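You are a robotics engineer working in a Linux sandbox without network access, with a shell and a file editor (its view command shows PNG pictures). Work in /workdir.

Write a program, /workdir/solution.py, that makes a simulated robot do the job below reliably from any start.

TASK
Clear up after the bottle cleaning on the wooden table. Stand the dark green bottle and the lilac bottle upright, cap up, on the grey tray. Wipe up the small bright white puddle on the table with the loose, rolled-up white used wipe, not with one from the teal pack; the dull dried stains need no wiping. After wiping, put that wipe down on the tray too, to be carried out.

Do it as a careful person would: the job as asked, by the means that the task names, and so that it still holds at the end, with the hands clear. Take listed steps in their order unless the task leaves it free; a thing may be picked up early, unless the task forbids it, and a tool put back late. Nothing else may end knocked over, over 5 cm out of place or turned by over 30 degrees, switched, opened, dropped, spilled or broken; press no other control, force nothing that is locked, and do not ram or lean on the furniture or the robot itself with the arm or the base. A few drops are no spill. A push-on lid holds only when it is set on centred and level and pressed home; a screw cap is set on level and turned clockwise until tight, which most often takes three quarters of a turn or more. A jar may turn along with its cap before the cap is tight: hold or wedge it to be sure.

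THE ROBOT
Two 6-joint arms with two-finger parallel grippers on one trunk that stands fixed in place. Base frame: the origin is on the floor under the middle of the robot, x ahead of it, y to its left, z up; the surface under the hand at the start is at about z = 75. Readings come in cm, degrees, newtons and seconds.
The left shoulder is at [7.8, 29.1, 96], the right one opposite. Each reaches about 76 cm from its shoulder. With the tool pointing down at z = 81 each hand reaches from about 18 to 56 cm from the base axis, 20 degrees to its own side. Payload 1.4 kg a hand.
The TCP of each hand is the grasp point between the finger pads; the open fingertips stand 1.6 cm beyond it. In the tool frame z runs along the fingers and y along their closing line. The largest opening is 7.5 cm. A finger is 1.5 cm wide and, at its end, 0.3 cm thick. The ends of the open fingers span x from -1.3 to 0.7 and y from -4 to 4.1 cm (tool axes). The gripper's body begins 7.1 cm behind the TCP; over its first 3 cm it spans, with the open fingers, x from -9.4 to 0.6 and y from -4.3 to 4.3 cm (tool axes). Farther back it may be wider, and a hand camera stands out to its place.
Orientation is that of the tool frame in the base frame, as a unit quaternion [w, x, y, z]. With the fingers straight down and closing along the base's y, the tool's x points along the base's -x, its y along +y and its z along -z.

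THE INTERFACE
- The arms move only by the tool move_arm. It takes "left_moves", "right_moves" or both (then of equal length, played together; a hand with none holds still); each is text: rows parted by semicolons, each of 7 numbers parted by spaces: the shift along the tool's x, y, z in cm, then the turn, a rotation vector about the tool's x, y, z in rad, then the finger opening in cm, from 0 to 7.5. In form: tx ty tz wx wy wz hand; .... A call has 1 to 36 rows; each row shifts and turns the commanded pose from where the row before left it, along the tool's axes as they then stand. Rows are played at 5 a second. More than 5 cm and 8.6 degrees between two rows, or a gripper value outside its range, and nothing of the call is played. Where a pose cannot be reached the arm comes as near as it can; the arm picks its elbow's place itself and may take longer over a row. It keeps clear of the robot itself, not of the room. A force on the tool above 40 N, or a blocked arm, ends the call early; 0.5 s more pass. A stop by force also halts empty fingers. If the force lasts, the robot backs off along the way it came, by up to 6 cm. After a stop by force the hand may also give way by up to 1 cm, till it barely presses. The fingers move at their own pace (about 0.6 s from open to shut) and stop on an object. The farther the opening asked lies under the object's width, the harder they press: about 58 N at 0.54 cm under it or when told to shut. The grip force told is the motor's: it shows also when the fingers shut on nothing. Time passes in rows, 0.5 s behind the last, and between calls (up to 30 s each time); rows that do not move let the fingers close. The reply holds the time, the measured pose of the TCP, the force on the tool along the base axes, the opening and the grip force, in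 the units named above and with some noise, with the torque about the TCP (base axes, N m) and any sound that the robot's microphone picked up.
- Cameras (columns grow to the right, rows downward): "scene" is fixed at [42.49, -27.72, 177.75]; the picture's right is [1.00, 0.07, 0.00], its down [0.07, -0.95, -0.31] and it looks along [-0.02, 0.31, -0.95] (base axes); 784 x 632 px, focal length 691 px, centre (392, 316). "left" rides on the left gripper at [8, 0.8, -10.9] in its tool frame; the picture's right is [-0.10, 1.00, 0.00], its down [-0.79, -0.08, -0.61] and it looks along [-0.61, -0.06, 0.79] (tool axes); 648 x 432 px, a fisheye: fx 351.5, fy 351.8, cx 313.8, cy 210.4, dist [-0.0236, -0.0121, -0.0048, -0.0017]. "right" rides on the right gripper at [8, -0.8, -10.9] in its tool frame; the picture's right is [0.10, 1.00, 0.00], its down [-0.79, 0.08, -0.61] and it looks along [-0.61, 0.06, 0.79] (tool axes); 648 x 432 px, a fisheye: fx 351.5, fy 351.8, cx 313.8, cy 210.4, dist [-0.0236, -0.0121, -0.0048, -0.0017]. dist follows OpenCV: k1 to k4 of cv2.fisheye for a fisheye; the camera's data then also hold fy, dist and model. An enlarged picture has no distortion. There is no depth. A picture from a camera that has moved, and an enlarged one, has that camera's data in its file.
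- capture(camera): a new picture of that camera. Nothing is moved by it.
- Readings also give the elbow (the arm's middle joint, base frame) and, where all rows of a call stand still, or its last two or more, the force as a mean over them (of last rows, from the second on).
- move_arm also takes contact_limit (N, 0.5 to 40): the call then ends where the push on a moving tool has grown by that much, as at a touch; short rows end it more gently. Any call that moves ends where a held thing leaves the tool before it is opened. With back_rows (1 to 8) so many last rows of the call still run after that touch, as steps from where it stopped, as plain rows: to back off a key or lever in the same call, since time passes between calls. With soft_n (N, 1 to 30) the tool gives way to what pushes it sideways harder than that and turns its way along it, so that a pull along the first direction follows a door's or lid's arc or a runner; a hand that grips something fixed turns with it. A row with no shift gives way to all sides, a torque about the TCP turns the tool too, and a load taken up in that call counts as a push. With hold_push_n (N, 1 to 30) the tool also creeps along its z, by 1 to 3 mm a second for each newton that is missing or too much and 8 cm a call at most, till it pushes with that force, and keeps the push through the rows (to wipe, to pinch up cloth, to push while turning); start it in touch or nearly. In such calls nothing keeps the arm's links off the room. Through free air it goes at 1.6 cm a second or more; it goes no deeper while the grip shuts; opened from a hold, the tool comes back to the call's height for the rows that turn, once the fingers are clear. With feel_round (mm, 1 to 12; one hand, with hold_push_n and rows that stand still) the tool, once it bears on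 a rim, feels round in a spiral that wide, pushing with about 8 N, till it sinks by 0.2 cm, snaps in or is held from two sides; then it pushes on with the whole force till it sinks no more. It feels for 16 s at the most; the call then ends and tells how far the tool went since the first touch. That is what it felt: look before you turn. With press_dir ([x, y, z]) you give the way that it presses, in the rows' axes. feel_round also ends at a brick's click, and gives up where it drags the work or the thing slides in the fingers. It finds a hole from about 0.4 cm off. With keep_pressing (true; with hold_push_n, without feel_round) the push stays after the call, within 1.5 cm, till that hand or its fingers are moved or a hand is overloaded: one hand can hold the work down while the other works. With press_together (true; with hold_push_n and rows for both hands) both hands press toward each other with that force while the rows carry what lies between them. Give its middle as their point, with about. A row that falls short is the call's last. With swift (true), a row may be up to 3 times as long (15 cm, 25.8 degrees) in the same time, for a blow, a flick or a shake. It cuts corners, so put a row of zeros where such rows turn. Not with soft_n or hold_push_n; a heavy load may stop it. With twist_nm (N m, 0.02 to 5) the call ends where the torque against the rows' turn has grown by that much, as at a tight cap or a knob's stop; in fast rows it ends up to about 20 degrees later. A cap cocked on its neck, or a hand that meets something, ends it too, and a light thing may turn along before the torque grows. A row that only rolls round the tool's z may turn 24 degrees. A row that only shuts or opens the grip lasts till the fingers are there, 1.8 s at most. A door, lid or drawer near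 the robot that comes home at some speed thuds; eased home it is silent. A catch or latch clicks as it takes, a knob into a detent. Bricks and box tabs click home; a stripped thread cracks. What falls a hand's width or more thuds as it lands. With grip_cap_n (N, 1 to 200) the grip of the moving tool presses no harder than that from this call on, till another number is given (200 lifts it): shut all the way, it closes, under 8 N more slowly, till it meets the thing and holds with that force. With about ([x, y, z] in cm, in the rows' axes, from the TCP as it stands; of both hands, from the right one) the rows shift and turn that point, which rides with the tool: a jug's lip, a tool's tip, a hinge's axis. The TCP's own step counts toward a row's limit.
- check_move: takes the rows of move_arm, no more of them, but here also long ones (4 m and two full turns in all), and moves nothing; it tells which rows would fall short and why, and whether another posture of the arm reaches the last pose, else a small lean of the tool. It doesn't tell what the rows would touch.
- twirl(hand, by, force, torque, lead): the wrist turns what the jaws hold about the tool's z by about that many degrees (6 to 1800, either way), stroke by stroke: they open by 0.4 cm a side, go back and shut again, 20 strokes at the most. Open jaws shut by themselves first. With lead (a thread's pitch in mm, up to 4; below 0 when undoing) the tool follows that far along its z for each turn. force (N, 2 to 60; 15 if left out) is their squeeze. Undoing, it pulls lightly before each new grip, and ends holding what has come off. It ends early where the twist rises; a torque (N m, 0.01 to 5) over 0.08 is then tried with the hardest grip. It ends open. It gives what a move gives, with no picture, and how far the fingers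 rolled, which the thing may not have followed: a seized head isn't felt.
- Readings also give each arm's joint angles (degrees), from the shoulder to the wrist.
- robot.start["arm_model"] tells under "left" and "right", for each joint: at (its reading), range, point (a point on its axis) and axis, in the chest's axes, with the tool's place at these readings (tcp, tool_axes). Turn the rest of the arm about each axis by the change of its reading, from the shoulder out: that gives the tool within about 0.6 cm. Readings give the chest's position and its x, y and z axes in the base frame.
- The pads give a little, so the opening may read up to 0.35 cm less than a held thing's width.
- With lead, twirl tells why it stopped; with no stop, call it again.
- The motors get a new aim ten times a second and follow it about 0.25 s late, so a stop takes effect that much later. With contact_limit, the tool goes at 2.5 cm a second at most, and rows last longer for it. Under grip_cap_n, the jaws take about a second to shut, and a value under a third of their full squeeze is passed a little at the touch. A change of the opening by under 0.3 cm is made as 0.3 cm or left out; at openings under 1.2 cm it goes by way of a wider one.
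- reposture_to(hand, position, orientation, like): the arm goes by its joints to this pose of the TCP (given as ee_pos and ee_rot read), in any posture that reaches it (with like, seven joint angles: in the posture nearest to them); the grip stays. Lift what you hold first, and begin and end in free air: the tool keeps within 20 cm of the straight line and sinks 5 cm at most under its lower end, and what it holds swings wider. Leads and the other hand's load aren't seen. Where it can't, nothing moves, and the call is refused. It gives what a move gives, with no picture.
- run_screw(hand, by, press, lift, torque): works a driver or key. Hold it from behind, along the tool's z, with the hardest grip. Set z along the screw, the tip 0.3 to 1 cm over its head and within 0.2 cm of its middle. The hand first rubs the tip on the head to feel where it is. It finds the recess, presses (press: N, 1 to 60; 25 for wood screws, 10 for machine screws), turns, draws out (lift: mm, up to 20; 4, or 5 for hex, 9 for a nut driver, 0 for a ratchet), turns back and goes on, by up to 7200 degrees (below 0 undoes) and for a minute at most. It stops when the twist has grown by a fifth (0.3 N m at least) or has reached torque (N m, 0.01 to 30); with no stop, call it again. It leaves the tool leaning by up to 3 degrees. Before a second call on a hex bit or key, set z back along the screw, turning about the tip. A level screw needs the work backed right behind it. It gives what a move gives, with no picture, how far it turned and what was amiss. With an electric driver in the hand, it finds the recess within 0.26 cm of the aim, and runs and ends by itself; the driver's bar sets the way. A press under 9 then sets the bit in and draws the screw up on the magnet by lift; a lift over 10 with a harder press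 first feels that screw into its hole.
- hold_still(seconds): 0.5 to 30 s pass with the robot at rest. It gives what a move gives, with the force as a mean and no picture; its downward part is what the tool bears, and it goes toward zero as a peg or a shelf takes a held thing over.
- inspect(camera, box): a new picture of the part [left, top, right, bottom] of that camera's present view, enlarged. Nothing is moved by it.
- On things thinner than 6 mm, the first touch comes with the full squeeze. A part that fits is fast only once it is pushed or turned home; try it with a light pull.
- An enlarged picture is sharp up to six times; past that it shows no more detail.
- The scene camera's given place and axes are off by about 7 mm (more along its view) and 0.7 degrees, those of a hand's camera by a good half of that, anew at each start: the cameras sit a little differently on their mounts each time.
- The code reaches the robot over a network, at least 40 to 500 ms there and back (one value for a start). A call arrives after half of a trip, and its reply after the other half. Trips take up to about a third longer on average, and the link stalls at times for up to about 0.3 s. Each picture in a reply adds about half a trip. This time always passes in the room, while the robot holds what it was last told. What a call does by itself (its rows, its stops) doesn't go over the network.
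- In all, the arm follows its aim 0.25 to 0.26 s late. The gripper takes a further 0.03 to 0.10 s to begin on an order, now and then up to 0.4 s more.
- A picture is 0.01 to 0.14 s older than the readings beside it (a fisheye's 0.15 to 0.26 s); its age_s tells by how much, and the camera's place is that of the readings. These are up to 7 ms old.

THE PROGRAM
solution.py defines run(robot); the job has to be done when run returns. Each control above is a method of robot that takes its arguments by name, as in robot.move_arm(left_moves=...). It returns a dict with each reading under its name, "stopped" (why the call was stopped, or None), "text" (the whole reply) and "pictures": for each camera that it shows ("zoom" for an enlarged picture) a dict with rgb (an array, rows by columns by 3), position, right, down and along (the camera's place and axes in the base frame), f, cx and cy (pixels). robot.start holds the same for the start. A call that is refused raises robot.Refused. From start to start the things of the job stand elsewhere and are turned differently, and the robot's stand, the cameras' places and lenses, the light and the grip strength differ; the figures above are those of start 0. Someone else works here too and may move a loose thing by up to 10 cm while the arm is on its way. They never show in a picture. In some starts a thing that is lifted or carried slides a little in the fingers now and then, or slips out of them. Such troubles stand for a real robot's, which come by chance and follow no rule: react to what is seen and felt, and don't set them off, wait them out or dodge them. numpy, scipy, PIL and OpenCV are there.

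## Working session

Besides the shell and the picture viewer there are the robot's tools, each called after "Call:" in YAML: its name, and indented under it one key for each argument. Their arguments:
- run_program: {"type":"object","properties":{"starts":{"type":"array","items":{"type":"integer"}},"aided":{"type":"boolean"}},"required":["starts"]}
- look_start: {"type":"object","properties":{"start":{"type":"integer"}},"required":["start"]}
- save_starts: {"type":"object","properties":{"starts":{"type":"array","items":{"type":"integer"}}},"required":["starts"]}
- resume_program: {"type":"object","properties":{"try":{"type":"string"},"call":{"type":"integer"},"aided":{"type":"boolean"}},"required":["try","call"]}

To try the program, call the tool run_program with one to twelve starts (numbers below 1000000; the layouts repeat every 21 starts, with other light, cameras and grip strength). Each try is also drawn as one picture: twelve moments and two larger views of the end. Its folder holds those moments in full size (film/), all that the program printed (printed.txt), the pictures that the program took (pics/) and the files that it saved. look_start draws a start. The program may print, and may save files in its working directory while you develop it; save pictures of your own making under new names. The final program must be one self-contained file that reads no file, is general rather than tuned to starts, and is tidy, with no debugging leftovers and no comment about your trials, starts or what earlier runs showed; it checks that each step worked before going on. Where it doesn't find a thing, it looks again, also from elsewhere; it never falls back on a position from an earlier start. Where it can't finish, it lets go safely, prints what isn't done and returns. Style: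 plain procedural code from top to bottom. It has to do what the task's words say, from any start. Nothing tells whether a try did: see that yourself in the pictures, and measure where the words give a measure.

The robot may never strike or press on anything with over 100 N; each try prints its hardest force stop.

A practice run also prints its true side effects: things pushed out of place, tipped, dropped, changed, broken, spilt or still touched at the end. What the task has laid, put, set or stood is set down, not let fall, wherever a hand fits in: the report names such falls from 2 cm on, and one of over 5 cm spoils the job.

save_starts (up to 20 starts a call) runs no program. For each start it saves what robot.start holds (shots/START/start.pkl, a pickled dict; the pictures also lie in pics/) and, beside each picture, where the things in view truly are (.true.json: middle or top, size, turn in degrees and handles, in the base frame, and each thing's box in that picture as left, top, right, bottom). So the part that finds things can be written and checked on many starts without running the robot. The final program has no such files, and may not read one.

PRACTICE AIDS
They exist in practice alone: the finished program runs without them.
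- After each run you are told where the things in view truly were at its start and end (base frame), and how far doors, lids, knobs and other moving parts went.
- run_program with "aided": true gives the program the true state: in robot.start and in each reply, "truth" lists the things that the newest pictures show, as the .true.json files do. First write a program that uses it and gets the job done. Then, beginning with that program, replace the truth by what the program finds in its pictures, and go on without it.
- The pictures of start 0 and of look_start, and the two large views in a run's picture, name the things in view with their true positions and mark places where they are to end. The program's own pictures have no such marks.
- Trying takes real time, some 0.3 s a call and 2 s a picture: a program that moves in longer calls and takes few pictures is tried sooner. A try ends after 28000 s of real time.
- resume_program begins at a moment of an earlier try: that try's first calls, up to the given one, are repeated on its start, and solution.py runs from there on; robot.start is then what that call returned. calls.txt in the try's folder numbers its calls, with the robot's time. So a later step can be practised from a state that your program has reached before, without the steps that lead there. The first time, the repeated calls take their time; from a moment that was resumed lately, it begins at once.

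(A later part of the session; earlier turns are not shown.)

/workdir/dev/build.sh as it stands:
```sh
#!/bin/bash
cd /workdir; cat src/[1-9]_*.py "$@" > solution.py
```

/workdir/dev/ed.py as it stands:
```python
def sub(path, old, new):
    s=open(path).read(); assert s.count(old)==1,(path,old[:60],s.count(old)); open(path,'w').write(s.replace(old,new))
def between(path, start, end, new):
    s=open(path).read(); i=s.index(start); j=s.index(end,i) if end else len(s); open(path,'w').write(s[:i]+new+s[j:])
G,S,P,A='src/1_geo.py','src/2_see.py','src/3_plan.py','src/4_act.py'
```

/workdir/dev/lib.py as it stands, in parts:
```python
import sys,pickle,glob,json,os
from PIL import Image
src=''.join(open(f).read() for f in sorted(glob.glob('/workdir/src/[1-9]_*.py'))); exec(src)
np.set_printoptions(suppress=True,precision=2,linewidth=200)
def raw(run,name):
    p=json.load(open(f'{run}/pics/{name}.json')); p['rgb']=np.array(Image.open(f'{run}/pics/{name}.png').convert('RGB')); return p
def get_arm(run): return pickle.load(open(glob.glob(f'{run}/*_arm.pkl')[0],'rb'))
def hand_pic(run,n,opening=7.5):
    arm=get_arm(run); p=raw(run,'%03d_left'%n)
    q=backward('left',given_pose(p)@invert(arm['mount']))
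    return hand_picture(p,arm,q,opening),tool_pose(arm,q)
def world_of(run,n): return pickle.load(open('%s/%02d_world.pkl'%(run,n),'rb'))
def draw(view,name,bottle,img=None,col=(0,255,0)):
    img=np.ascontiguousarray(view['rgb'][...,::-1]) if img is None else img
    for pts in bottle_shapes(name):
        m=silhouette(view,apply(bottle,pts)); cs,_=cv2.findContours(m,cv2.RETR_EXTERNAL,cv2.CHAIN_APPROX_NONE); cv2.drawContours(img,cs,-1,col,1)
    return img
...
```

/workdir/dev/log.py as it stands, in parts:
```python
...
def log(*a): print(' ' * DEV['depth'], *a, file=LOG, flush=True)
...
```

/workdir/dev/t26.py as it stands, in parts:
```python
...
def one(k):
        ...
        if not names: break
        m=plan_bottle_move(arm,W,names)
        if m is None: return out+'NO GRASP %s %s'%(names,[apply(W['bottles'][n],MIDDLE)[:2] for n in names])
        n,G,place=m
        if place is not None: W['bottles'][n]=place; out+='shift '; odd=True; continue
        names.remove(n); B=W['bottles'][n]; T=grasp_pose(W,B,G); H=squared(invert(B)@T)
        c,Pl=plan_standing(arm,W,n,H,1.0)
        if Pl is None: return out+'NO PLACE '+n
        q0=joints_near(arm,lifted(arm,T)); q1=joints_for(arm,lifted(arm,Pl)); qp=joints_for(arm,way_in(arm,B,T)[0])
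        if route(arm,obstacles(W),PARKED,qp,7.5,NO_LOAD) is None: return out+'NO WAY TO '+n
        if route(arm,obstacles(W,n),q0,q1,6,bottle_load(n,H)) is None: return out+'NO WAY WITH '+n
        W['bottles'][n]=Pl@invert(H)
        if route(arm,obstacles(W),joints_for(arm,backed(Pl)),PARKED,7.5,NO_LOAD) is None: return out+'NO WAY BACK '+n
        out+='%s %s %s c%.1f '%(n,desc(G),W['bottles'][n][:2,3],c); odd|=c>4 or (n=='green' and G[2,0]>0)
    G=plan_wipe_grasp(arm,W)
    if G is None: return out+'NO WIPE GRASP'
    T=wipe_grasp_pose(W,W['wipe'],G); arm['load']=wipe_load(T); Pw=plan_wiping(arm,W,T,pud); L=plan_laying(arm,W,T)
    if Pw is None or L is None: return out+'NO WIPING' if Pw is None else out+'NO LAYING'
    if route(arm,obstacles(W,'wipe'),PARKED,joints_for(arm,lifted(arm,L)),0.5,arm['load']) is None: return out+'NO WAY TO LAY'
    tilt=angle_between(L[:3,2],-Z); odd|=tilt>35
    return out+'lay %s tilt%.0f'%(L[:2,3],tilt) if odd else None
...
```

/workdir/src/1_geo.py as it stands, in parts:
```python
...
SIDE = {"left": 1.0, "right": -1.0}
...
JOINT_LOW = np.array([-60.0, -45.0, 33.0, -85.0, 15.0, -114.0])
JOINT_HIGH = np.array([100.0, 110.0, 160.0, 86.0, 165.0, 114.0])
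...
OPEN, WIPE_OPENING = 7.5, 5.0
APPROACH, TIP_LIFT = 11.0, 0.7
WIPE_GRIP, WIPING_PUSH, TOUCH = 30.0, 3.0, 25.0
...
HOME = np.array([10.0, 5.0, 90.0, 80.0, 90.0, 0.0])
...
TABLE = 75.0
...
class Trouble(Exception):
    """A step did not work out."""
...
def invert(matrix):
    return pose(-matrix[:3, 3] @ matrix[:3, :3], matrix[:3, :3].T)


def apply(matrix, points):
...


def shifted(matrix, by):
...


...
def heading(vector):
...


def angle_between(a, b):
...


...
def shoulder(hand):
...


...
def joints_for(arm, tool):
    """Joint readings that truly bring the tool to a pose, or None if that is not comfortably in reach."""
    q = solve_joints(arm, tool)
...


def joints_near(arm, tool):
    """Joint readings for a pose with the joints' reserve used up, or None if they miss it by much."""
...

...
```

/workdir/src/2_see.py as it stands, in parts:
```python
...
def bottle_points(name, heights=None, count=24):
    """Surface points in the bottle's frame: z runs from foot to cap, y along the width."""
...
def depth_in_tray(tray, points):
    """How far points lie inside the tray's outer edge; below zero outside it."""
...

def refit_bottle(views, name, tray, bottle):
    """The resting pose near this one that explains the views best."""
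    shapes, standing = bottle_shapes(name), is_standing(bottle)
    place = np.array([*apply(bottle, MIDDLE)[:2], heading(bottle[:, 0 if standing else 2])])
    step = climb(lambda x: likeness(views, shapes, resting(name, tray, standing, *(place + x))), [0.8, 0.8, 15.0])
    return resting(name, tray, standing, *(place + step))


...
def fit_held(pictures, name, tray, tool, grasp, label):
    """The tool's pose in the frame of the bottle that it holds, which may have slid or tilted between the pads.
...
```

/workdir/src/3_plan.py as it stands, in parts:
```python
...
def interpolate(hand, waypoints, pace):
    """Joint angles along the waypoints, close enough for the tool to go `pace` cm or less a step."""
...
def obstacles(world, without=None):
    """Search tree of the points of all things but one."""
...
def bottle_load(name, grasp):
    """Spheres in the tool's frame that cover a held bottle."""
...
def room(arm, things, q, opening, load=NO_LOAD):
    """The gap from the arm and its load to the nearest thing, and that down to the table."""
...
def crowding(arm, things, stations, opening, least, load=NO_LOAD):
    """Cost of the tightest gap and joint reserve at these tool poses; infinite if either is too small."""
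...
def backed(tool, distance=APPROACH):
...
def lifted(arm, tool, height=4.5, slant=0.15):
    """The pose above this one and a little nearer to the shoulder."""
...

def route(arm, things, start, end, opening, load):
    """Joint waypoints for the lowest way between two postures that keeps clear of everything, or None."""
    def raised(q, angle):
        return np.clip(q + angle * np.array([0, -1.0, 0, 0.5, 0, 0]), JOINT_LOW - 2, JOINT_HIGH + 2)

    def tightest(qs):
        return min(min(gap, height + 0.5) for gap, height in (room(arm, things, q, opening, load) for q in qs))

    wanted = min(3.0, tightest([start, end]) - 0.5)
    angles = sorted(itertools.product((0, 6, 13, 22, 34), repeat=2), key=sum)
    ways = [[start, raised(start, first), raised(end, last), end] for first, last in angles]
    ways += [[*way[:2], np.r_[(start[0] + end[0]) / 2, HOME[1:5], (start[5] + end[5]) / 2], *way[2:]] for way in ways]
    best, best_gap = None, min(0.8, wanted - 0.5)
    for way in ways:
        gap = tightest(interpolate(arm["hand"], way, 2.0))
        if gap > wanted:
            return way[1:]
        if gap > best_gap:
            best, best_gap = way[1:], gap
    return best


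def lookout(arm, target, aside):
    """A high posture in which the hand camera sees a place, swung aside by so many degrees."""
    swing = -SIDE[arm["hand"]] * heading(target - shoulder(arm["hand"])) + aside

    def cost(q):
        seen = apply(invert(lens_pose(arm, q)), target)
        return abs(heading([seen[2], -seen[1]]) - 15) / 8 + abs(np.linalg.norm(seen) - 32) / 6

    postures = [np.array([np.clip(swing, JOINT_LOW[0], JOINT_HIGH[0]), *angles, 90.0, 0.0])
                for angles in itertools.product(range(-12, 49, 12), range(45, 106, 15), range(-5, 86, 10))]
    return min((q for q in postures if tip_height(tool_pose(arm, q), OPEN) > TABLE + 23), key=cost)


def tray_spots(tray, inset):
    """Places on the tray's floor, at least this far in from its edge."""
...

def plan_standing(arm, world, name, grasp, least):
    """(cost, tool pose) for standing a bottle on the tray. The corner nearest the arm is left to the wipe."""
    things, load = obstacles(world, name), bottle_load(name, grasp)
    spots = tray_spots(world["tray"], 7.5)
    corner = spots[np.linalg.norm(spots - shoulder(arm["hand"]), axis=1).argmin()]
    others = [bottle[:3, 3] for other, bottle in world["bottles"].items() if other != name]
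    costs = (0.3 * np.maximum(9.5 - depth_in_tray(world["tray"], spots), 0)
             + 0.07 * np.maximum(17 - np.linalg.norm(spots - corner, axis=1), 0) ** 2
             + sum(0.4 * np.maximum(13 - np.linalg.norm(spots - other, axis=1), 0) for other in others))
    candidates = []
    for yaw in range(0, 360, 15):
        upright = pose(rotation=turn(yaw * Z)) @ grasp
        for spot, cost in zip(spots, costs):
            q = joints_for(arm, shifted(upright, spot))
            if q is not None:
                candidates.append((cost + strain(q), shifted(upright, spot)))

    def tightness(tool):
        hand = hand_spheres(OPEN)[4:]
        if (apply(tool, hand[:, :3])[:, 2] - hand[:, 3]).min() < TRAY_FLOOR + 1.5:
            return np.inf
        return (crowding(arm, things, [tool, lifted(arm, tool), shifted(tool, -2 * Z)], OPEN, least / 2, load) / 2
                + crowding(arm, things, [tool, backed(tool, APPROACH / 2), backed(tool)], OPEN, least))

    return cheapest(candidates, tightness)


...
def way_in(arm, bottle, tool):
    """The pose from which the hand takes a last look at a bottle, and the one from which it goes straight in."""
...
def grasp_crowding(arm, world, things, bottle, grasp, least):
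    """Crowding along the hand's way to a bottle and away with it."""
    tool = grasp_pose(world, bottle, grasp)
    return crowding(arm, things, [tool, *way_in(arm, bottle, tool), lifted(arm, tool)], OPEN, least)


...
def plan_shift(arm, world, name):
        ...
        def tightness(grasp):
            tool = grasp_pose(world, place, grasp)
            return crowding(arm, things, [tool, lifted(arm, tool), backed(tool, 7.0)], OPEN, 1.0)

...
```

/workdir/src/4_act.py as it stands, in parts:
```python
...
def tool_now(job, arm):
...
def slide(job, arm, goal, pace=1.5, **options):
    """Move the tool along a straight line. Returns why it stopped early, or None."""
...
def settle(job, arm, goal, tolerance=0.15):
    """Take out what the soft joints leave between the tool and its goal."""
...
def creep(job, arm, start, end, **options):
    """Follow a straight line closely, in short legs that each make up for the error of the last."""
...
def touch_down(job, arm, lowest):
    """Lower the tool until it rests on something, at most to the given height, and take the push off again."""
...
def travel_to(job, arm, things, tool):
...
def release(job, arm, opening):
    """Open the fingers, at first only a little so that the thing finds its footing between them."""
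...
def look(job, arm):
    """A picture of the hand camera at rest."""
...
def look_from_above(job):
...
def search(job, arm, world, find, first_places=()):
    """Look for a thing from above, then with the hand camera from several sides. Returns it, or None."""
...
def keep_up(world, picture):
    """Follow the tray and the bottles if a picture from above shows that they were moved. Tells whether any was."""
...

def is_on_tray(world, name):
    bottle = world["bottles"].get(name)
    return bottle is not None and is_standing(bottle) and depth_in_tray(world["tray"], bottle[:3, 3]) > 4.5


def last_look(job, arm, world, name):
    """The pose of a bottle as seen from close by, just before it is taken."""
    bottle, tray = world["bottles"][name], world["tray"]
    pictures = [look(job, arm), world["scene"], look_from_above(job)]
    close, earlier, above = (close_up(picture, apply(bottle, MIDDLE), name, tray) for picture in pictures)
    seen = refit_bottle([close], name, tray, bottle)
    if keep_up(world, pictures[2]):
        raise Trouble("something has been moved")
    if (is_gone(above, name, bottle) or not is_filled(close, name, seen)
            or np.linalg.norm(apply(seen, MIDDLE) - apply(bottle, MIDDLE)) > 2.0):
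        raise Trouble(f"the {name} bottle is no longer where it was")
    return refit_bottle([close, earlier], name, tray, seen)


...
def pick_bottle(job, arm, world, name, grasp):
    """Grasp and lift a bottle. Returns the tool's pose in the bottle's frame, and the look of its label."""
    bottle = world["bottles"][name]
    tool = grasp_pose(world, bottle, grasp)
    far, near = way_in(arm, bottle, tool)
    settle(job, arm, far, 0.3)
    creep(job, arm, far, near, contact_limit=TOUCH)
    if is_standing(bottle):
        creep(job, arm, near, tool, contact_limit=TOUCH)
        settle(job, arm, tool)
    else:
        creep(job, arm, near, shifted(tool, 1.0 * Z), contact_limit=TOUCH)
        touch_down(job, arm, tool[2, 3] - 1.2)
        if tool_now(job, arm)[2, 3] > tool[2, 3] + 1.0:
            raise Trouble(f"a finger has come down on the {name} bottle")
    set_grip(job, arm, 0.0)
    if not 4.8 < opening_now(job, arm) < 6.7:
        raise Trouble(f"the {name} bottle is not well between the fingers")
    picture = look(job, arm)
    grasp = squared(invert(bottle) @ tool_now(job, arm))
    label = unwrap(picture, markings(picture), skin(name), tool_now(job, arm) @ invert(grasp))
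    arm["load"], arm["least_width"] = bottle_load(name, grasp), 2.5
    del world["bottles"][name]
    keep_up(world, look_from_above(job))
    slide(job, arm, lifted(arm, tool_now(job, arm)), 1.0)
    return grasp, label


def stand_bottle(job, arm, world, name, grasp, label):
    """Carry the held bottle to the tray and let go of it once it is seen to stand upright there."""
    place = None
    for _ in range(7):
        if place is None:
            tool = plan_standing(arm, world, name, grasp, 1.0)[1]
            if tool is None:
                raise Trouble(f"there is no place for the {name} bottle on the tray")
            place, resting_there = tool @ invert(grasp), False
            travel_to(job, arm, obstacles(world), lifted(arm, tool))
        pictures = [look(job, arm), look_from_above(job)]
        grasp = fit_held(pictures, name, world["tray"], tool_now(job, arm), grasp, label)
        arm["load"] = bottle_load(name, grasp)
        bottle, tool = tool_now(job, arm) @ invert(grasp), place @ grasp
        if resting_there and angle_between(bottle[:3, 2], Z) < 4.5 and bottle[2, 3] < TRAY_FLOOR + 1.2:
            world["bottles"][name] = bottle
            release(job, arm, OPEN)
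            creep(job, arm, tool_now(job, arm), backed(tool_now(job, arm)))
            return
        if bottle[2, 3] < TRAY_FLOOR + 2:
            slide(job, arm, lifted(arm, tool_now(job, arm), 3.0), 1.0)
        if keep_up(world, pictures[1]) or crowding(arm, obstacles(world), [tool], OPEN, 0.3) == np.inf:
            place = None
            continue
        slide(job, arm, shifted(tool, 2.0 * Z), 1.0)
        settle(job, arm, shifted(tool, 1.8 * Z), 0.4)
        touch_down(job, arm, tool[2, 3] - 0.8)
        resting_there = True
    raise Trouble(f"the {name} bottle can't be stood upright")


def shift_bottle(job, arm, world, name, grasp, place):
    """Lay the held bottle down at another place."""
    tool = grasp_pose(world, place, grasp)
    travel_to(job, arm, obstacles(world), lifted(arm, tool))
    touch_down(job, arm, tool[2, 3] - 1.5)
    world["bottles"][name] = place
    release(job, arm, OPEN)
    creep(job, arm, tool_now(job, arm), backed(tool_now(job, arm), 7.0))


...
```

View /workdir/runs/020_start38/film.png

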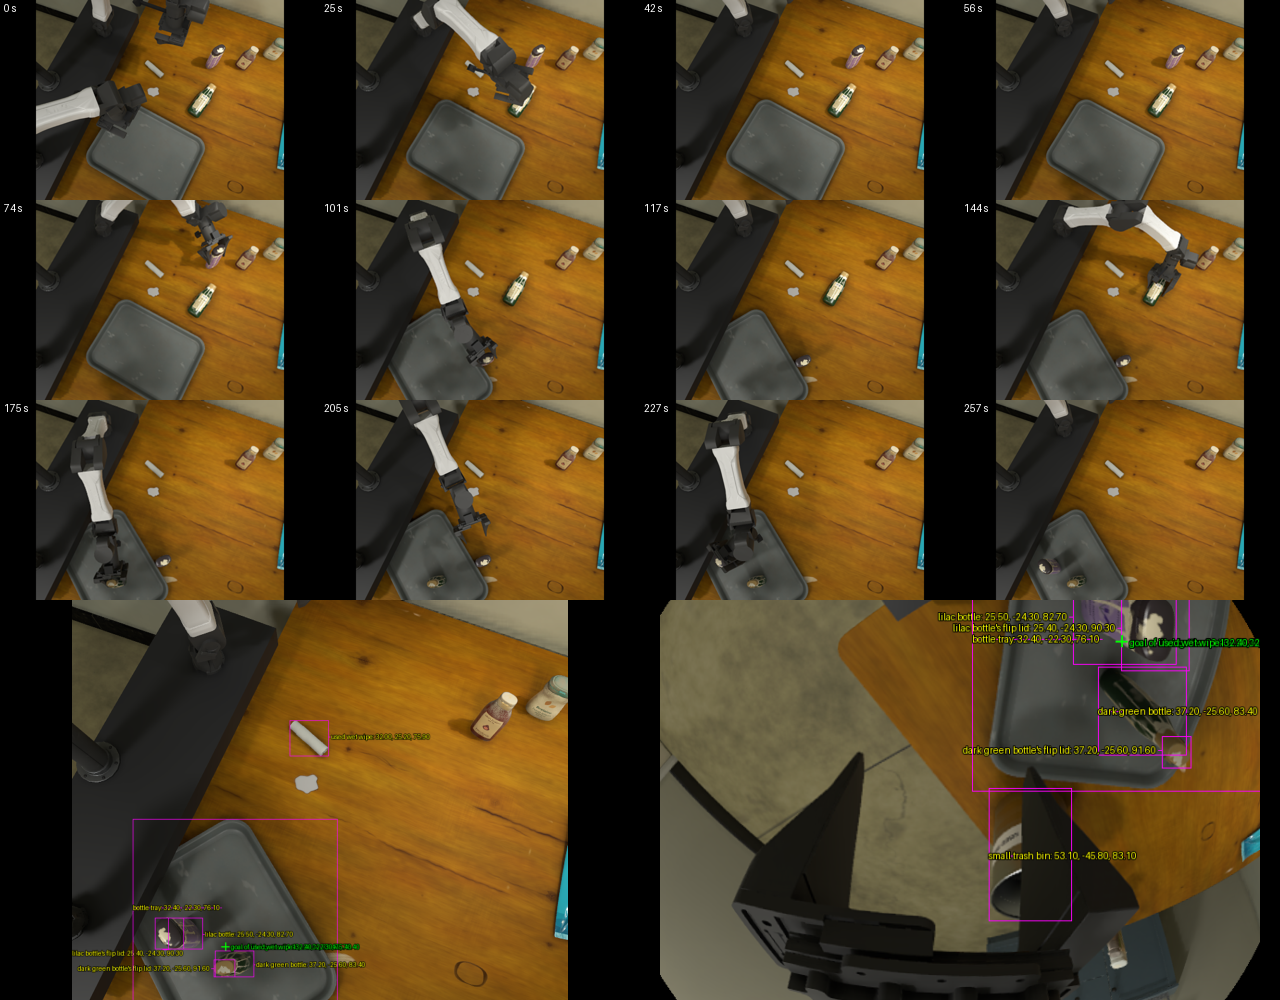

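```bash
cd /workdir && for s in 36 25; do echo "=== $s"; grep -v 'capture\|find_wipe\|> travel\|> creep\|find_tray\|keep_up' runs/020_start$s/log.txt | cut -c1-150 | grep -A27 'SLIP'; done; for s in 26 30 32 33 34 35 37; do echo "=== $s"; grep 'CASE\|SLIP\|!!\|TRUE\|plan_bottle_move\|HELD' runs/020_start$s/log.txt | cut -c1-170 | sed 's/, (.used wet.*//' | awk '!s[$0]++' | head -16; done
```

```text
=== 36
   SLIP at [ 49.53 -12.79  89.8 ]
   #52 t77 n3 [ 49.49 -12.79  89.81] F [0.5 0.9 1.4] w 6.6 
   #53 t79 n2 [ 49.65 -12.64  89.82] F [-0.5 -0.4  1.7] w 3.92 
   #54 t87 n36 [ 49.12 -12.72  91.48] F [ 4.5 -5.  -0.9] w 3.4 
   #55 t88 n2 [ 49.73 -13.05  90.44] F [-3.8  2.9  4.8] w 3.4 
  #56 t89 n1 [ 49.81 -13.13  90.38] F [-2.9  3.2  4.9] w 3.4 
  #57 t89 n1 [ 49.92 -13.15  90.35] F [-2.2  1.7  5.1] w 3.4 
  #58 t90 n1 [ 49.92 -13.16  90.35] F [-1.8  0.   6.6] w 3.4 
  !! stand_bottle the hand is held back
 > let_go
  > touch_down
   #59 t92 n4 [ 49.92 -13.17  90.35] F [-1.6  0.7  6.6] w 3.4 
   #60 t93 n4 [ 49.92 -13.17  90.35] F [-2.   0.2  5.8] w 3.4 
   #61 t94 n1 [ 49.9  -13.16  90.31] F [-1.6  1.7  5.4] w 3.4 
   #62 t95 n1 [ 49.92 -13.18  90.46] F [-2.3  2.9  2.5] w 3.4 
  > release
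   #63 t96 n3 [ 49.38 -12.81  89.14] F [-2.4  1.4  4.5] w 4.0 
   #64 t98 n3 [ 49.1  -12.41  87.79] F [-1.7  0.3  3.1] w 7.5 
  #65 t101 n12 [39.79 -7.98 90.3 ] F [ 5.4 -6.4 -1.3] w 7.5 
  #66 t104 n12 [ 38.55  -6.53 100.97] F [ 0.9  0.6 -3.3] w 7.5 
 > survey
   #67 t108 n19 [ 20.83  42.17 104.2 ] F [-0.1 -0.4 -0.9] w 7.5 
  = find_bottle green P[ 48.95 -12.72  75.4 ] z[0. 0. 1.] y[-0.08 -1.    0.  ] (0.3s)
   = find_bottle lilac P[49.18 44.43 75.  ] z[0. 0. 1.] y[-0.85 -0.53  0.  ] (0.3s)
  = follow_bottle lilac P[49.18 44.43 75.  ] z[0. 0. 1.] y[-0.85 -0.53  0.  ] (0.3s)
 TRUE [('dark gree', [50.1, -13.9, 83.4], 0), ('lilac bot', [50.3, 42.8, 82.3], 0), ('used wet ', [32.0, 25.2, 75.9], None)]
 = plan_bottle_move lilac P[ 0.  0. 10.] z[-0.71  0.   -0.71] y[-0. -1.  0.] None (0.4s)
  #69 t114 n15 [44.87 50.9  92.74] F [-5.5 -7.5 -2.4] w 7.5 
=== 25
   SLIP at [ 48.   -18.67  89.27]
   #51 t77 n3 [ 48.08 -18.59  89.27] F [-2.4  3.   0.5] w 6.63 
   #52 t78 n2 [ 48.32 -18.79  89.87] F [-3.   2.8  0.2] w 3.45 
   #53 t86 n36 [ 50.3  -14.95  95.55] F [ 0.7 -0.2 -1.1] w 3.42 
   #54 t88 n7 [ 48.51 -18.75  89.78] F [-5.5  7.3  3.2] w 3.42 
  #55 t89 n1 [ 48.69 -18.97  89.72] F [-3.1  4.7  4.3] w 3.42 
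  #56 t90 n1 [ 48.84 -18.96  89.67] F [-6.1  8.8  2.8] w 3.42 
  #57 t90 n1 [ 48.66 -19.12  89.67] F [-2.   4.2  3. ] w 3.42 
  #58 t92 n1 [ 48.76 -19.02  89.55] F [-3.9  5.5  4. ] w 3.42 
  #59 t92 n1 [ 48.75 -19.09  89.69] F [ 1.3 -2.3  3.6] w 3.42 
  #60 t93 n1 [ 48.79 -19.02  89.56] F [ 2.8 -4.1  4.9] w 3.42 
  = fit_held green P[-0.89  0.2  13.28] z[ 0.92 -0.1  -0.39] y[ 0.11  0.99 -0.  ] (1.7s)
  HELD green change [ 1.61 -0.81 -4.28 -0.96 -2.5   0.04] mid [ 49.92 -19.66  84.36] tilt 4.3 true ([50.2, -18.6, 83.6], 14)
  #64 t97 n4 [ 48.11 -18.87  89.86] F [ 0.5 -1.3  0. ] w 3.42 
  #65 t98 n1 [ 47.63 -18.36  89.92] F [-3.9  6.  -0.5] w 3.42 
  #66 t99 n1 [ 47.57 -18.39  89.93] F [ 3.  -3.2  3.3] w 3.42 
  #67 t100 n1 [ 47.79 -18.37  89.95] F [ 1.6 -2.9  2.3] w 3.42 
  #68 t100 n1 [ 47.75 -18.46  89.9 ] F [-4.1  7.7  0.5] w 3.42 
  #69 t101 n1 [ 47.94 -18.75  90.2 ] F [ 2.  -4.2  1.1] w 3.42 
  > touch_down
   #70 t103 n4 [ 48.03 -19.04  89.92] F [-3.   5.6  2.2] w 3.42 
   #71 t104 n4 [ 48.14 -19.09  89.78] F [-0.5  1.1  2.6] w 3.42 
   #72 t105 n4 [ 48.31 -19.15  89.78] F [-1.5  2.8  3.1] w 3.42 
   #73 t106 n1 [ 48.4  -19.08  89.89] F [-2.7  3.6  0.4] w 3.42 
  = fit_held green P[-1.06  0.24 13.59] z[ 0.95 -0.1  -0.29] y[ 0.11  0.99 -0.  ] (0.9s)
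  HELD green change [-1.21  0.43 -0.39  2.17  5.77 -0.05] mid [ 48.86 -19.54  84.13] tilt 4.4 true ([49.8, -18.6, 83.6], 13)
  > release
   #77 t110 n3 [ 48.29 -19.14  89.75] F [-2.3  3.7  0.8] w 4.02 
=== 26
  CASE {'name': 'green', 'at': 0.0, 'done': False, 'move': array([-0.53, -3.76]), 'moved': False}
 TRUE [('dark gree', [57.3, 9.1, 77.0], 90), ('lilac bot', [40.9, 20.8, 82.3], 0)
 = plan_bottle_move green P[0. 0. 9.] z[ 0.93 -0.15 -0.34] y[0.16 0.99 0.  ] None (1.0s)
   SLIP at [56.29 11.28 80.72]
   !! travel what the hand held has slipped out
  !! stand_bottle what the hand held has slipped out
 TRUE [('dark gree', [57.3, 8.5, 77.0], 90), ('lilac bot', [40.9, 20.8, 82.3], 0)
 = plan_bottle_move green P[0.  0.  7.5] z[ 0.86 -0.23 -0.45] y[0.26 0.97 0.  ] None (0.8s)
  HELD green change [-0.06  0.05 -0.04  0.76  1.31  0.01] mid [ 47.9  -23.87  87.72] tilt 1.7 true ([48.0, -24.6, 86.9], 2)
  HELD green change [ 0.01 -0.01  0.01 -0.09 -0.16  0.  ] mid [ 48.6  -25.09  84.3 ] tilt 1.5 true ([48.9, -25.8, 83.5], 2)
 TRUE [('dark gree', [49.3, -25.8, 83.4], 0), ('lilac bot', [40.9, 20.8, 82.3], 0)
 = plan_bottle_move lilac P[ 0.  0. 11.] z[ 0.57  0.   -0.82] y[0. 1. 0.] None (1.8s)
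  HELD lilac change [ 0.05 -0.09 -0.01 -0.32 -0.18 -0.  ] mid [ 39.54 -15.57  88.11] tilt 0.4 true ([40.0, -16.0, 87.3], 0)
  HELD lilac change [-0.12  0.19 -0.07  1.64  0.93  0.01] mid [ 39.85 -16.51  83.47] tilt 1.0 true ([40.3, -16.9, 82.7], 1)
 TRUE [('dark gree', [49.3, -25.8, 83.4], 0), ('lilac bot', [40.3, -16.8, 82.7], 0)
=== 30
  CASE {'name': 'green', 'at': 0.7, 'done': False, 'move': array([-4.41,  2.5 ]), 'moved': False}
 TRUE [('dark gree', [57.3, 14.1, 77.0], 90), ('lilac bot', [47.0, 15.0, 82.3], 0)
 = plan_bottle_move lilac P[ 0.  0. 10.] z[ 0.71  0.   -0.71] y[0. 1. 0.] None (1.3s)
 = plan_bottle_move lilac P[ 0.  0. 11.] z[ 0.57  0.   -0.82] y[0. 1. 0.] None (0.9s)
  HELD lilac change [ 0.05 -0.04 -0.07  0.34  0.34  0.  ] mid [ 47.39 -11.84  87.56] tilt 0.6 true ([48.4, -11.3, 86.6], 1)
  HELD lilac change [-0.04  0.04 -0.    0.26  0.25 -0.  ] mid [ 47.94 -12.54  83.95] tilt 0.1 true ([49.0, -12.0, 83.1], 0)
 TRUE [('dark gree', [57.3, 14.1, 77.0], 90), ('lilac bot', [49.0, -12.0, 82.7], 0)
 = plan_bottle_move green P[0. 0. 9.] z[ 0.88 -0.14 -0.45] y[0.16 0.99 0.  ] None (1.4s)
   SLIP at [ 31.01 -21.44 116.89]
   !! travel what the hand held has slipped out
  !! stand_bottle what the hand held has slipped out
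 TRUE [('dark gree', [42.8, -11.6, 78.1], 87), ('lilac bot', [49.8, -11.5, 82.7], 0)
 = plan_bottle_move None (0.2s)
 = plan_bottle_move None (0.3s)
=== 32
  CASE {'name': 'green', 'at': 0.4, 'done': False, 'move': array([-2.11,  4.78]), 'moved': False}
 TRUE [('dark gree', [57.3, 9.1, 77.0], 90), ('lilac bot', [43.0, 30.7, 82.3], 0)
 = plan_bottle_move green P[0. 0. 9.] z[ 0.93 -0.15 -0.34] y[0.16 0.99 0.  ] None (0.6s)
   SLIP at [57.25 -1.31 87.26]
   !! travel what the hand held has slipped out
  !! stand_bottle what the hand held has slipped out
 TRUE [('dark gree', [61.7, -9.4, 78.2], 83), ('lilac bot', [43.0, 30.7, 82.3], 0)
 = plan_bottle_move lilac P[ 0.  0. 10.] z[ 0.82  0.   -0.57] y[0. 1. 0.] None (1.1s)
  HELD lilac change [ 0.16 -0.19  0.03 -0.94 -0.94 -0.01] mid [ 43.73 -23.71  87.85] tilt 1.5 true ([44.0, -24.1, 86.9], 1)
  HELD lilac change [-0.04  0.04 -0.01  0.24  0.24 -0.  ] mid [ 44.05 -24.96  83.51] tilt 1.4 true ([44.4, -25.3, 82.7], 0)
 TRUE [('dark gree', [61.7, -9.4, 78.2], 83), ('lilac bot', [44.5, -25.3, 82.7], 0)
 = plan_bottle_move None (0.2s)
=== 33
  CASE {'name': 'green', 'at': 0.4, 'done': False, 'move': array([ 0.83, -0.47]), 'moved': False}
 TRUE [('dark gree', [57.3, 14.1, 77.0], 90), ('lilac bot', [43.9, 37.7, 82.3], 0)
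 = plan_bottle_move green P[0. 0. 9.] z[ 0.92 -0.2  -0.34] y[0.21 0.98 0.  ] None (0.8s)
   SLIP at [56.92  3.29 88.13]
   !! travel what the hand held has slipped out
  !! stand_bottle what the hand held has slipped out
 TRUE [('dark gree', [61.4, 2.5, 77.0], 90), ('lilac bot', [43.9, 37.7, 82.3], 0)
 = plan_bottle_move lilac P[0. 0. 8.] z[-0.91  0.   -0.42] y[-0. -1.  0.] None (0.4s)
  HELD lilac change [ 0.24 -0.16  0.06 -1.25 -2.17 -0.04] mid [ 45.96 -16.82  88.06] tilt 2.8 true ([46.9, -18.0, 86.9], 1)
  HELD lilac change [-0.26  0.15 -0.07  1.39  2.42 -0.07] mid [ 46.88 -18.19  83.76] tilt 1.5 true ([47.5, -19.6, 82.8], 1)
 TRUE [('dark gree', [61.4, 2.5, 77.0], 90), ('lilac bot', [47.4, -19.3, 82.7], 0)
 = plan_bottle_move green P[0.  0.  7.5] z[ 0.82 -0.22  0.53] y[0.26 0.97 0.  ] P[47.27 32.9  76.99] z[-0.09  1.    0.  ] y[-1.   -0.09  0.  ] (1.1s)
 TRUE [('dark gree', [46.9, 39.1, 77.0], 90), ('lilac bot', [47.4, -19.3, 82.7], 0)
 = plan_bottle_move green P[0.  0.  7.5] z[ 0.89  0.   -0.45] y[0. 1. 0.] None (0.7s)
  HELD green change [ 0.    0.08 -0.03  1.    0.    0.  ] mid [ 31.96 -25.03  87.85] tilt 0.7 true ([32.5, -25.6, 86.9], 1)
  HELD green change [-0.    0.02  0.02  0.03 -0.    0.  ] mid [ 32.39 -25.89  84.49] tilt 1.7 true ([32.9, -26.5, 83.5], 2)
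=== 34
  CASE {'name': 'green', 'at': 0.4, 'done': False, 'move': array([0.5 , 0.28]), 'moved': False}
 TRUE [('dark gree', [57.3, 14.1, 77.0], 90), ('lilac bot', [52.4, 36.4, 82.3], 0)
 = plan_bottle_move green P[0.  0.  7.5] z[ 0.88 -0.14 -0.45] y[0.16 0.99 0.  ] None (0.3s)
   SLIP at [56.6   9.64 88.33]
   !! travel what the hand held has slipped out
  !! stand_bottle what the hand held has slipped out
 TRUE [('dark gree', [60.3, 10.0, 77.0], 90), ('lilac bot', [52.4, 36.4, 82.3], 0)
 = plan_bottle_move lilac P[0. 0. 8.] z[-0.91  0.   -0.42] y[-0. -1.  0.] None (0.2s)
  HELD lilac change [-0.1   0.04 -0.01  0.41  0.71  0.01] mid [ 52.33 -14.35  87.99] tilt 1.0 true ([51.9, -15.1, 86.9], 2)
  HELD lilac change [-0.1   0.06 -0.02  0.11  0.19 -0.  ] mid [ 53.21 -15.67  83.84] tilt 2.0 true ([53.0, -16.4, 82.8], 2)
 TRUE [('dark gree', [60.3, 10.0, 77.0], 90), ('lilac bot', [53.2, -16.5, 82.7], 0)
 = plan_bottle_move green P[0. 0. 9.] z[ 0.84 -0.09  0.53] y[0.1  0.99 0.  ] P[47.27 32.9  76.99] z[-0.09  1.    0.  ] y[-1.   -0.09  0.  ] (1.1s)
 TRUE [('dark gree', [46.0, 39.5, 77.0], 90), ('lilac bot', [53.2, -16.5, 82.7], 0)
 = plan_bottle_move green P[0. 0. 9.] z[ 0.89  0.   -0.45] y[0. 1. 0.] None (0.8s)
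  HELD green change [ 0.02 -0.03  0.01 -0.25 -0.07  0.  ] mid [ 38.57 -18.14  87.71] tilt 0.2 true ([38.4, -19.3, 87.5], 1)
  HELD green change [-0.01  0.03 -0.    0.18  0.05  0.  ] mid [ 39.37 -19.55  83.61] tilt 1.7 true ([39.3, -20.6, 83.4], 1)
=== 35
  CASE {'name': 'lilac', 'at': 0.0, 'done': False, 'move': array([ 1.61, -0.37]), 'moved': False}
 TRUE [('dark gree', [57.3, 24.1, 77.0], 90), ('lilac bot', [42.8, 33.6, 82.3], 0)
 = plan_bottle_move lilac P[ 0.  0. 10.] z[ 0.71  0.   -0.71] y[0. 1. 0.] None (0.2s)
   SLIP at [41.36 35.78 88.63]
  HELD lilac change [ 0.94 -0.63 -2.44 -4.96 -4.84 -0.05] mid [47.69  0.69 85.26] tilt 6.7 true ([48.0, -0.8, 83.3], 2)
  HELD lilac change [-1.18  1.28 -1.16  4.81  4.67 -0.01] mid [47.41  0.71 83.59] tilt 7.1 true ([48.1, -1.3, 83.1], 9)
  HELD lilac change [-0.21  0.19 -0.08  1.44  1.4   0.02] mid [48.44 -0.28 83.37] tilt 0.5 true ([48.9, -2.2, 82.8], 2)
 TRUE [('dark gree', [57.3, 24.1, 77.0], 90), ('lilac bot', [49.1, -2.0, 82.7], 0)
 = plan_bottle_move green P[0. 0. 9.] z[ 0.91 -0.24 -0.34] y[0.26 0.97 0.  ] None (0.7s)
  HELD green change [ 0.08 -0.11  0.03 -0.86 -0.51 -0.  ] mid [37.61 -9.07 88.15] tilt 1.5 true ([38.0, -10.4, 87.1], 3)
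  HELD green change [-0.09  0.15 -0.01  1.27  0.75  0.  ] mid [ 38.51 -10.05  84.46] tilt 1.3 true ([39.0, -11.4, 83.5], 3)
 TRUE [('dark gree', [39.2, -11.3, 83.4], 0), ('lilac bot', [49.1, -2.0, 82.7], 0)
=== 37
  CASE {'name': 'green', 'at': 0.4, 'done': False, 'move': array([2.24, 2.88]), 'moved': False}
 TRUE [('dark gree', [44.7, 36.4, 77.0], 90), ('lilac bot', [37.9, 29.5, 82.3], 0)
 = plan_bottle_move green P[0. 0. 9.] z[ 0.89  0.   -0.45] y[0. 1. 0.] None (0.5s)
   SLIP at [50.92 27.16 88.45]
   !! travel what the hand held has slipped out
  !! stand_bottle what the hand held has slipped out
 TRUE [('dark gree', [55.1, 28.8, 77.0], 90), ('lilac bot', [37.9, 29.5, 82.3], 0)
 = plan_bottle_move lilac P[ 0.  0. 10.] z[ 0.71  0.   -0.71] y[0. 1. 0.] None (0.5s)
  HELD lilac change [-0.07  0.03 -0.09  0.86  1.48  0.01] mid [53.21  5.2  87.87] tilt 2.1 true ([53.9, 6.2, 87.5], 1)
  HELD lilac change [ 0.63 -0.35  0.19 -2.44 -4.15 -0.01] mid [54.13  4.61 83.35] tilt 6.1 true ([54.7, 5.5, 82.8], 3)
  HELD lilac change [ 0.09 -0.05  0.02 -0.33 -0.56  0.  ] mid [54.63  4.33 83.14] tilt 2.9 true ([55.3, 5.2, 82.7], 1)
 TRUE [('dark gree', [55.1, 28.8, 77.0], 90), ('lilac bot', [55.2, 5.4, 82.7], 0)
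 = plan_bottle_move green P[0. 0. 9.] z[0.95 0.   0.31] y[0. 1. 0.] P[47.27 32.9  76.99] z[-0.09  1.    0.  ] y[-1.   -0.09  0.  ] (2.2s)
 TRUE [('dark gree', [46.9, 40.8, 77.0], 90), ('lilac bot', [55.2, 5.4, 82.7], 0)
 = plan_bottle_move green P[0.  0.  7.5] z[ 0.89  0.   -0.45] y[0. 1. 0.] None (0.9s)
  HELD green change [-0.18  0.14  0.    1.13  1.13 -0.  ] mid [ 53.26 -14.7   87.89] tilt 1.6 true ([53.3, -13.4, 87.3], 2)
```

```bash
cd /workdir && python3 - <<'E'
import glob,re,numpy as np
n=0
for f in sorted(glob.glob('runs/01[3-6]_start*/log.txt')):
    L=open(f).read().split('\n'); first=True; ws=[]
    for i,l in enumerate(L):
        if '> stand_bottle' in l: first=True; w0=[x for x in L[:i] if ' w ' in x][-2].split(' w ')[1].split()[0]
        if 'HELD' in l:
            c=np.array(re.search(r'change \[(.*?)\]',l).group(1).split(),float); n+=first
            w=[x for x in L[:i] if ' w ' in x][-1].split(' w ')[1].split()[0]
            if np.linalg.norm(c[:3])>0.9 or np.linalg.norm(c[3:])>5: print(f.split('/')[1],l.split()[1],'first' if first else 'later',c,w0,w,l[l.index('tilt'):])
            first=False
print(n)
E
```

```text
014_start11 green first [ 0.68 -0.12  0.02 -0.85 -5.68 -0.09] 5.83 5.83 tilt 5.6 true ([53.6, -17.0, 87.1], 4)
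014_start5 lilac first [ 0.36 -0.66 -2.86 -2.44 -1.41  0.  ] 5.76 5.75 tilt 3.1 true ([39.7, -18.7, 84.1], 3)
015_start14 green first [ 0.89 -1.2   0.02 -9.52 -6.1  -0.15] 5.81 5.81 tilt 10.4 true ([38.0, -10.5, 87.3], 9)
015_start17 green first [ 0.33 -0.84  0.07 -6.9  -2.64 -0.06] 5.81 5.81 tilt 7.1 true ([36.0, -15.0, 87.6], 4)
015_start18 green first [ 0.56  0.85 -0.3   2.22 -1.65 -0.01] 5.89 5.86 tilt 3.0 true ([32.0, -16.2, 87.4], 4)
015_start19 lilac first [-0.21 -0.02 -2.2  -0.1  -0.1   0.  ] 5.8 5.71 tilt 0.5 true ([50.0, -2.4, 85.2], 1)
015_start7 green first [ 0.72 -0.62  0.05 -4.33 -5.33 -0.07] 5.81 5.81 tilt 6.7 true ([46.0, -18.5, 87.2], 7)
015_start7 lilac first [ 0.21 -0.3  -2.2  -2.7  -0.72 -0.  ] 5.77 5.71 tilt 2.6 true ([32.7, -19.5, 84.6], 2)
016_start17 green first [ 0.39 -0.53  0.02 -4.24 -3.17 -0.05] 5.81 5.81 tilt 5.2 true ([41.4, -15.6, 87.6], 3)
016_start20 green first [ 0.31 -0.78  0.11 -6.36 -2.55 -0.01] 5.84 5.83 tilt 6.9 true ([61.7, -11.3, 87.2], 3)
016_start25 green first [ 0.34 -0.91  0.11 -7.43 -2.82 -0.09] 5.85 5.82 tilt 8.0 true ([34.1, -27.6, 87.7], 4)
71
```

```bash
cd /workdir
python3 - <<'E'
exec(open('dev/ed.py').read())
sub(G,'APPROACH, TIP_LIFT = 11.0, 0.7','APPROACH, CARRY, TIP_LIFT = 11.0, 7.0, 0.7')
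between(P,'def route(','def lookout(','''def route(arm, things, start, end, opening, load):
    """Joint waypoints for the lowest way between two postures that keeps clear of everything, or None.

    A load goes high enough to clear the tray's rim even if it slides a little in the fingers.
    """
    def raised(q, angle):
        return np.clip(q + angle * np.array([0, -1.0, 0, 0.5, 0, 0]), JOINT_LOW - 2, JOINT_HIGH + 2)

    def tightest(qs):
        return np.min([room(arm, things, q, opening, load) for q in qs], 0)

    wanted = np.minimum([3.0, CARRY - 1 if len(load) else 2.5], tightest([start, end]) - 0.5)
    angles = sorted(itertools.product((0, 5, 10, 16, 22, 28, 35), repeat=2), key=lambda pair: (max(pair), sum(pair)))
    ways = [[start, raised(start, first), raised(end, last), end] for first, last in angles]
    ways += [[*way[:2], np.r_[(start[0] + end[0]) / 2, HOME[1:5], (start[5] + end[5]) / 2], *way[2:]] for way in ways]
    best, least_lack = None, max(wanted[0] - 0.8, 0.5)
    for way in ways:
        lack = max(wanted - tightest(interpolate(arm["hand"], way, 2.0)))
        if lack < 0:
            return way[1:]
        if lack < least_lack:
            best, least_lack = way[1:], lack
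    return best


def swing_to(arm, places):
    """How far the arm swings inward about its shoulder to point at places."""
    return -SIDE[arm["hand"]] * heading((places - shoulder(arm["hand"])).T)


''')
sub(P,'''    swing = -SIDE[arm["hand"]] * heading(target - shoulder(arm["hand"])) + aside

''','''    swing = swing_to(arm, target) + aside

''')
between(P,'def plan_standing(','    candidates = []\n    for yaw in range(0, 360, 15):\n        upright','''def spot_costs(arm, world, name, spots):
    """Costs of places on the tray for a bottle.

    The corner nearest the arm is left to the wipe, and no bottle should have to be carried over the other.
    """
    corner = spots[np.linalg.norm(spots - shoulder(arm["hand"]), axis=1).argmin()]
    swings = swing_to(arm, spots)
    costs = (0.3 * np.maximum(9.5 - depth_in_tray(world["tray"], spots), 0)
             + 0.07 * np.maximum(17 - np.linalg.norm(spots - corner, axis=1), 0) ** 2)
    for other in world["bottles"].keys() - {name}:
        foot = world["bottles"][other][:3, 3]
        costs += 0.4 * np.maximum(13 - np.linalg.norm(spots - foot, axis=1), 0)
        if is_on_tray(world, other):
            costs += 0.15 * np.clip(swings - swing_to(arm, foot) + 12, 0, 15)
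        else:
            costs += 0.1 * (swings.max() - swings)
    return costs


def plan_standing(arm, world, name, grasp, least):
    """(cost, tool pose) for standing a bottle on the tray."""
    things, load = obstacles(world, name), bottle_load(name, grasp)
    spots = tray_spots(world["tray"], 7.5)
    costs = spot_costs(arm, world, name, spots)
''')
sub(P,'''        return (crowding(arm, things, [tool, lifted(arm, tool), shifted(tool, -2 * Z)], OPEN, least / 2, load) / 2
''','''        return (crowding(arm, things, [tool, lifted(arm, tool, CARRY), shifted(tool, -2 * Z)], OPEN, least / 2, load) / 2
''')
sub(P,'[tool, *way_in(arm, bottle, tool), lifted(arm, tool)], OPEN, least)','[tool, *way_in(arm, bottle, tool), lifted(arm, tool, CARRY)], OPEN, least)')
sub(P,'[tool, lifted(arm, tool), backed(tool, 7.0)], OPEN, 1.0)','[tool, lifted(arm, tool, CARRY), backed(tool, 7.0)], OPEN, 1.0)')
s=open(A).read(); i=s.index('def is_on_tray('); j=s.index('def last_look('); f=s[i:j]; open(A,'w').write(s[:i]+s[j:])
sub(S,'def refit_bottle(',f+'def refit_bottle(')
sub(A,'''    keep_up(world, look_from_above(job))
    slide(job, arm, lifted(arm, tool_now(job, arm)), 1.0)
    return grasp, label
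''','''    slide(job, arm, lifted(arm, tool_now(job, arm), CARRY), 1.0)
    return grasp, label
''')
between(A,'def stand_bottle(','def shift_bottle(','''def stand_bottle(job, arm, world, name, grasp, label):
    """Carry the held bottle to the tray and let go of it once it is seen to stand upright there."""
    place, resting_there = None, False
    for _ in range(9):
        pictures = [look(job, arm), look_from_above(job)]
        grasp = fit_held(pictures, name, world["tray"], tool_now(job, arm), grasp, label)
        arm["load"] = bottle_load(name, grasp)
        bottle = tool_now(job, arm) @ invert(grasp)
        height = apply(bottle, bottle_points(name))[:, 2].min() - TABLE
        if resting_there and angle_between(bottle[:3, 2], Z) < 4.5 and height < 1.5:
            world["bottles"][name] = bottle
            release(job, arm, OPEN)
            creep(job, arm, tool_now(job, arm), backed(tool_now(job, arm)))
            return
        moved = keep_up(world, pictures[1])
        if moved or place is None or crowding(arm, obstacles(world), [place @ grasp], OPEN, 0.3) == np.inf:
            tool = plan_standing(arm, world, name, grasp, 1.0)[1]
            if tool is None:
                raise Trouble(f"there is no place for the {name} bottle on the tray")
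            if height < CARRY - 1:
                slide(job, arm, lifted(arm, tool_now(job, arm), CARRY - height), 1.0)
            travel_to(job, arm, obstacles(world), lifted(arm, tool, CARRY))
            place, resting_there = tool @ invert(grasp), False
        else:
            tool = place @ grasp
            if height < 2.5:
                slide(job, arm, lifted(arm, tool_now(job, arm), 3.0), 1.0)
            slide(job, arm, shifted(tool, 2.3 * Z), 1.0)
            settle(job, arm, shifted(tool, 1.8 * Z), 0.4)
            touch_down(job, arm, tool[2, 3] - 0.8)
            resting_there = True
    raise Trouble(f"the {name} bottle can't be stood upright")


''')
sub(A,'''    travel_to(job, arm, obstacles(world), lifted(arm, tool))
    touch_down(job, arm, tool[2, 3] - 1.5)
''','''    travel_to(job, arm, obstacles(world), lifted(arm, tool, CARRY))
    slide(job, arm, shifted(tool, 3.5 * Z), 1.0)
    touch_down(job, arm, tool[2, 3] - 1.5)
''')
sub('dev/t26.py','''q0=joints_near(arm,lifted(arm,T)); q1=joints_for(arm,lifted(arm,Pl));''','''q0=joints_near(arm,lifted(arm,T,CARRY)); q1=joints_for(arm,lifted(arm,Pl,CARRY));''')
sub('dev/t26.py','''        if route(arm,obstacles(W,n),q0,q1,6,bottle_load(n,H)) is None: return out+'NO WAY WITH '+n
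''','''        way=route(arm,obstacles(W,n),q0,q1,6,bottle_load(n,H))
        if way is None: return out+'NO WAY WITH '+n
        hs=[room(arm,obstacles(W,n),q,6,bottle_load(n,H))[1] for q in interpolate('left',[q0,*way],4.0)]; out+='H%.0f-%.0f '%(min(hs),max(hs)); odd|=max(hs)>14 or min(hs)<5
''')
sub('dev/t26.py','odd|=c>4','odd|=c>6')
E
dev/build.sh; time python3 dev/t26.py 0 42 jitter
```

```text
0 L0 H7-9 lilac h10.0 lean45 [ 35 -24] c0.9 H7-15 green h9.0 lean70 [ 53 -17] c0.3 lay [ 35 -14] tilt15
1 L1 H7-11 lilac h8.0 lean-30 [ 34 -14] c1.9 H7-15 green h9.0 lean70 [ 53 -12] c0.2 lay [36 -1] tilt0
3 L3 H7-7 lilac h10.0 lean45 [ 32 -11] c1.0 H7-15 green h9.0 lean70 [ 53 -10] c0.3 lay [37  1] tilt0
4 L4 H7-15 green h9.0 lean70 [ 26 -28] c1.3 H7-7 lilac h10.0 lean45 [ 43 -14] c0.0 lay [ 33 -13] tilt15
9 L9 H6-7 lilac h11.0 lean35 [ 49 -12] c6.2 H7-22 green h9.0 lean70 [ 37 -29] c4.6 lay [ 39 -14] tilt15
12 L12 H7-15 green h9.0 lean70 [ 41 -24] c1.4 H7-9 lilac h10.0 lean45 [ 50 -13] c0.1 lay [ 35 -11] tilt0
13 L13 H7-15 green h7.5 lean63 [ 47 -19] c1.3 H7-7 lilac h10.0 lean45 [55 -8] c0.1 lay [ 40 -10] tilt15
14 L14 H7-7 lilac h10.0 lean45 [ 33 -10] c1.0 H7-15 green h9.0 lean70 [53 -8] c0.2 lay [37  2] tilt0
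20 L20 H7-11 lilac h10.0 lean45 [ 36 -24] c1.0 H7-16 green h9.0 lean70 [ 59 -17] c0.4 lay [ 38 -14] tilt15
21 L0 H7-8 lilac h10.0 lean45 [ 35 -24] c0.9 H7-15 green h9.0 lean70 [ 56 -13] c0.2 lay [ 35 -14] tilt15
25 L4 H7-15 green h9.0 lean63 [ 34 -26] c1.1 H7-8 lilac h10.0 lean45 [ 46 -14] c0.0 lay [ 33 -13] tilt15
30 L9 H6-14 lilac h8.0 lean-45 [ 46 -12] c11.6 H7-12 green h7.5 lean63 [ 60 -13] c4.6 lay [ 39 -14] tilt15
41 L20 H7-11 lilac h10.0 lean45 [ 36 -24] c0.9 H7-16 green h9.0 lean70 [ 59 -17] c0.4 lay [ 38 -14] tilt15
real	1m9.930s
user	2m11.707s
sys	0m2.099s
```

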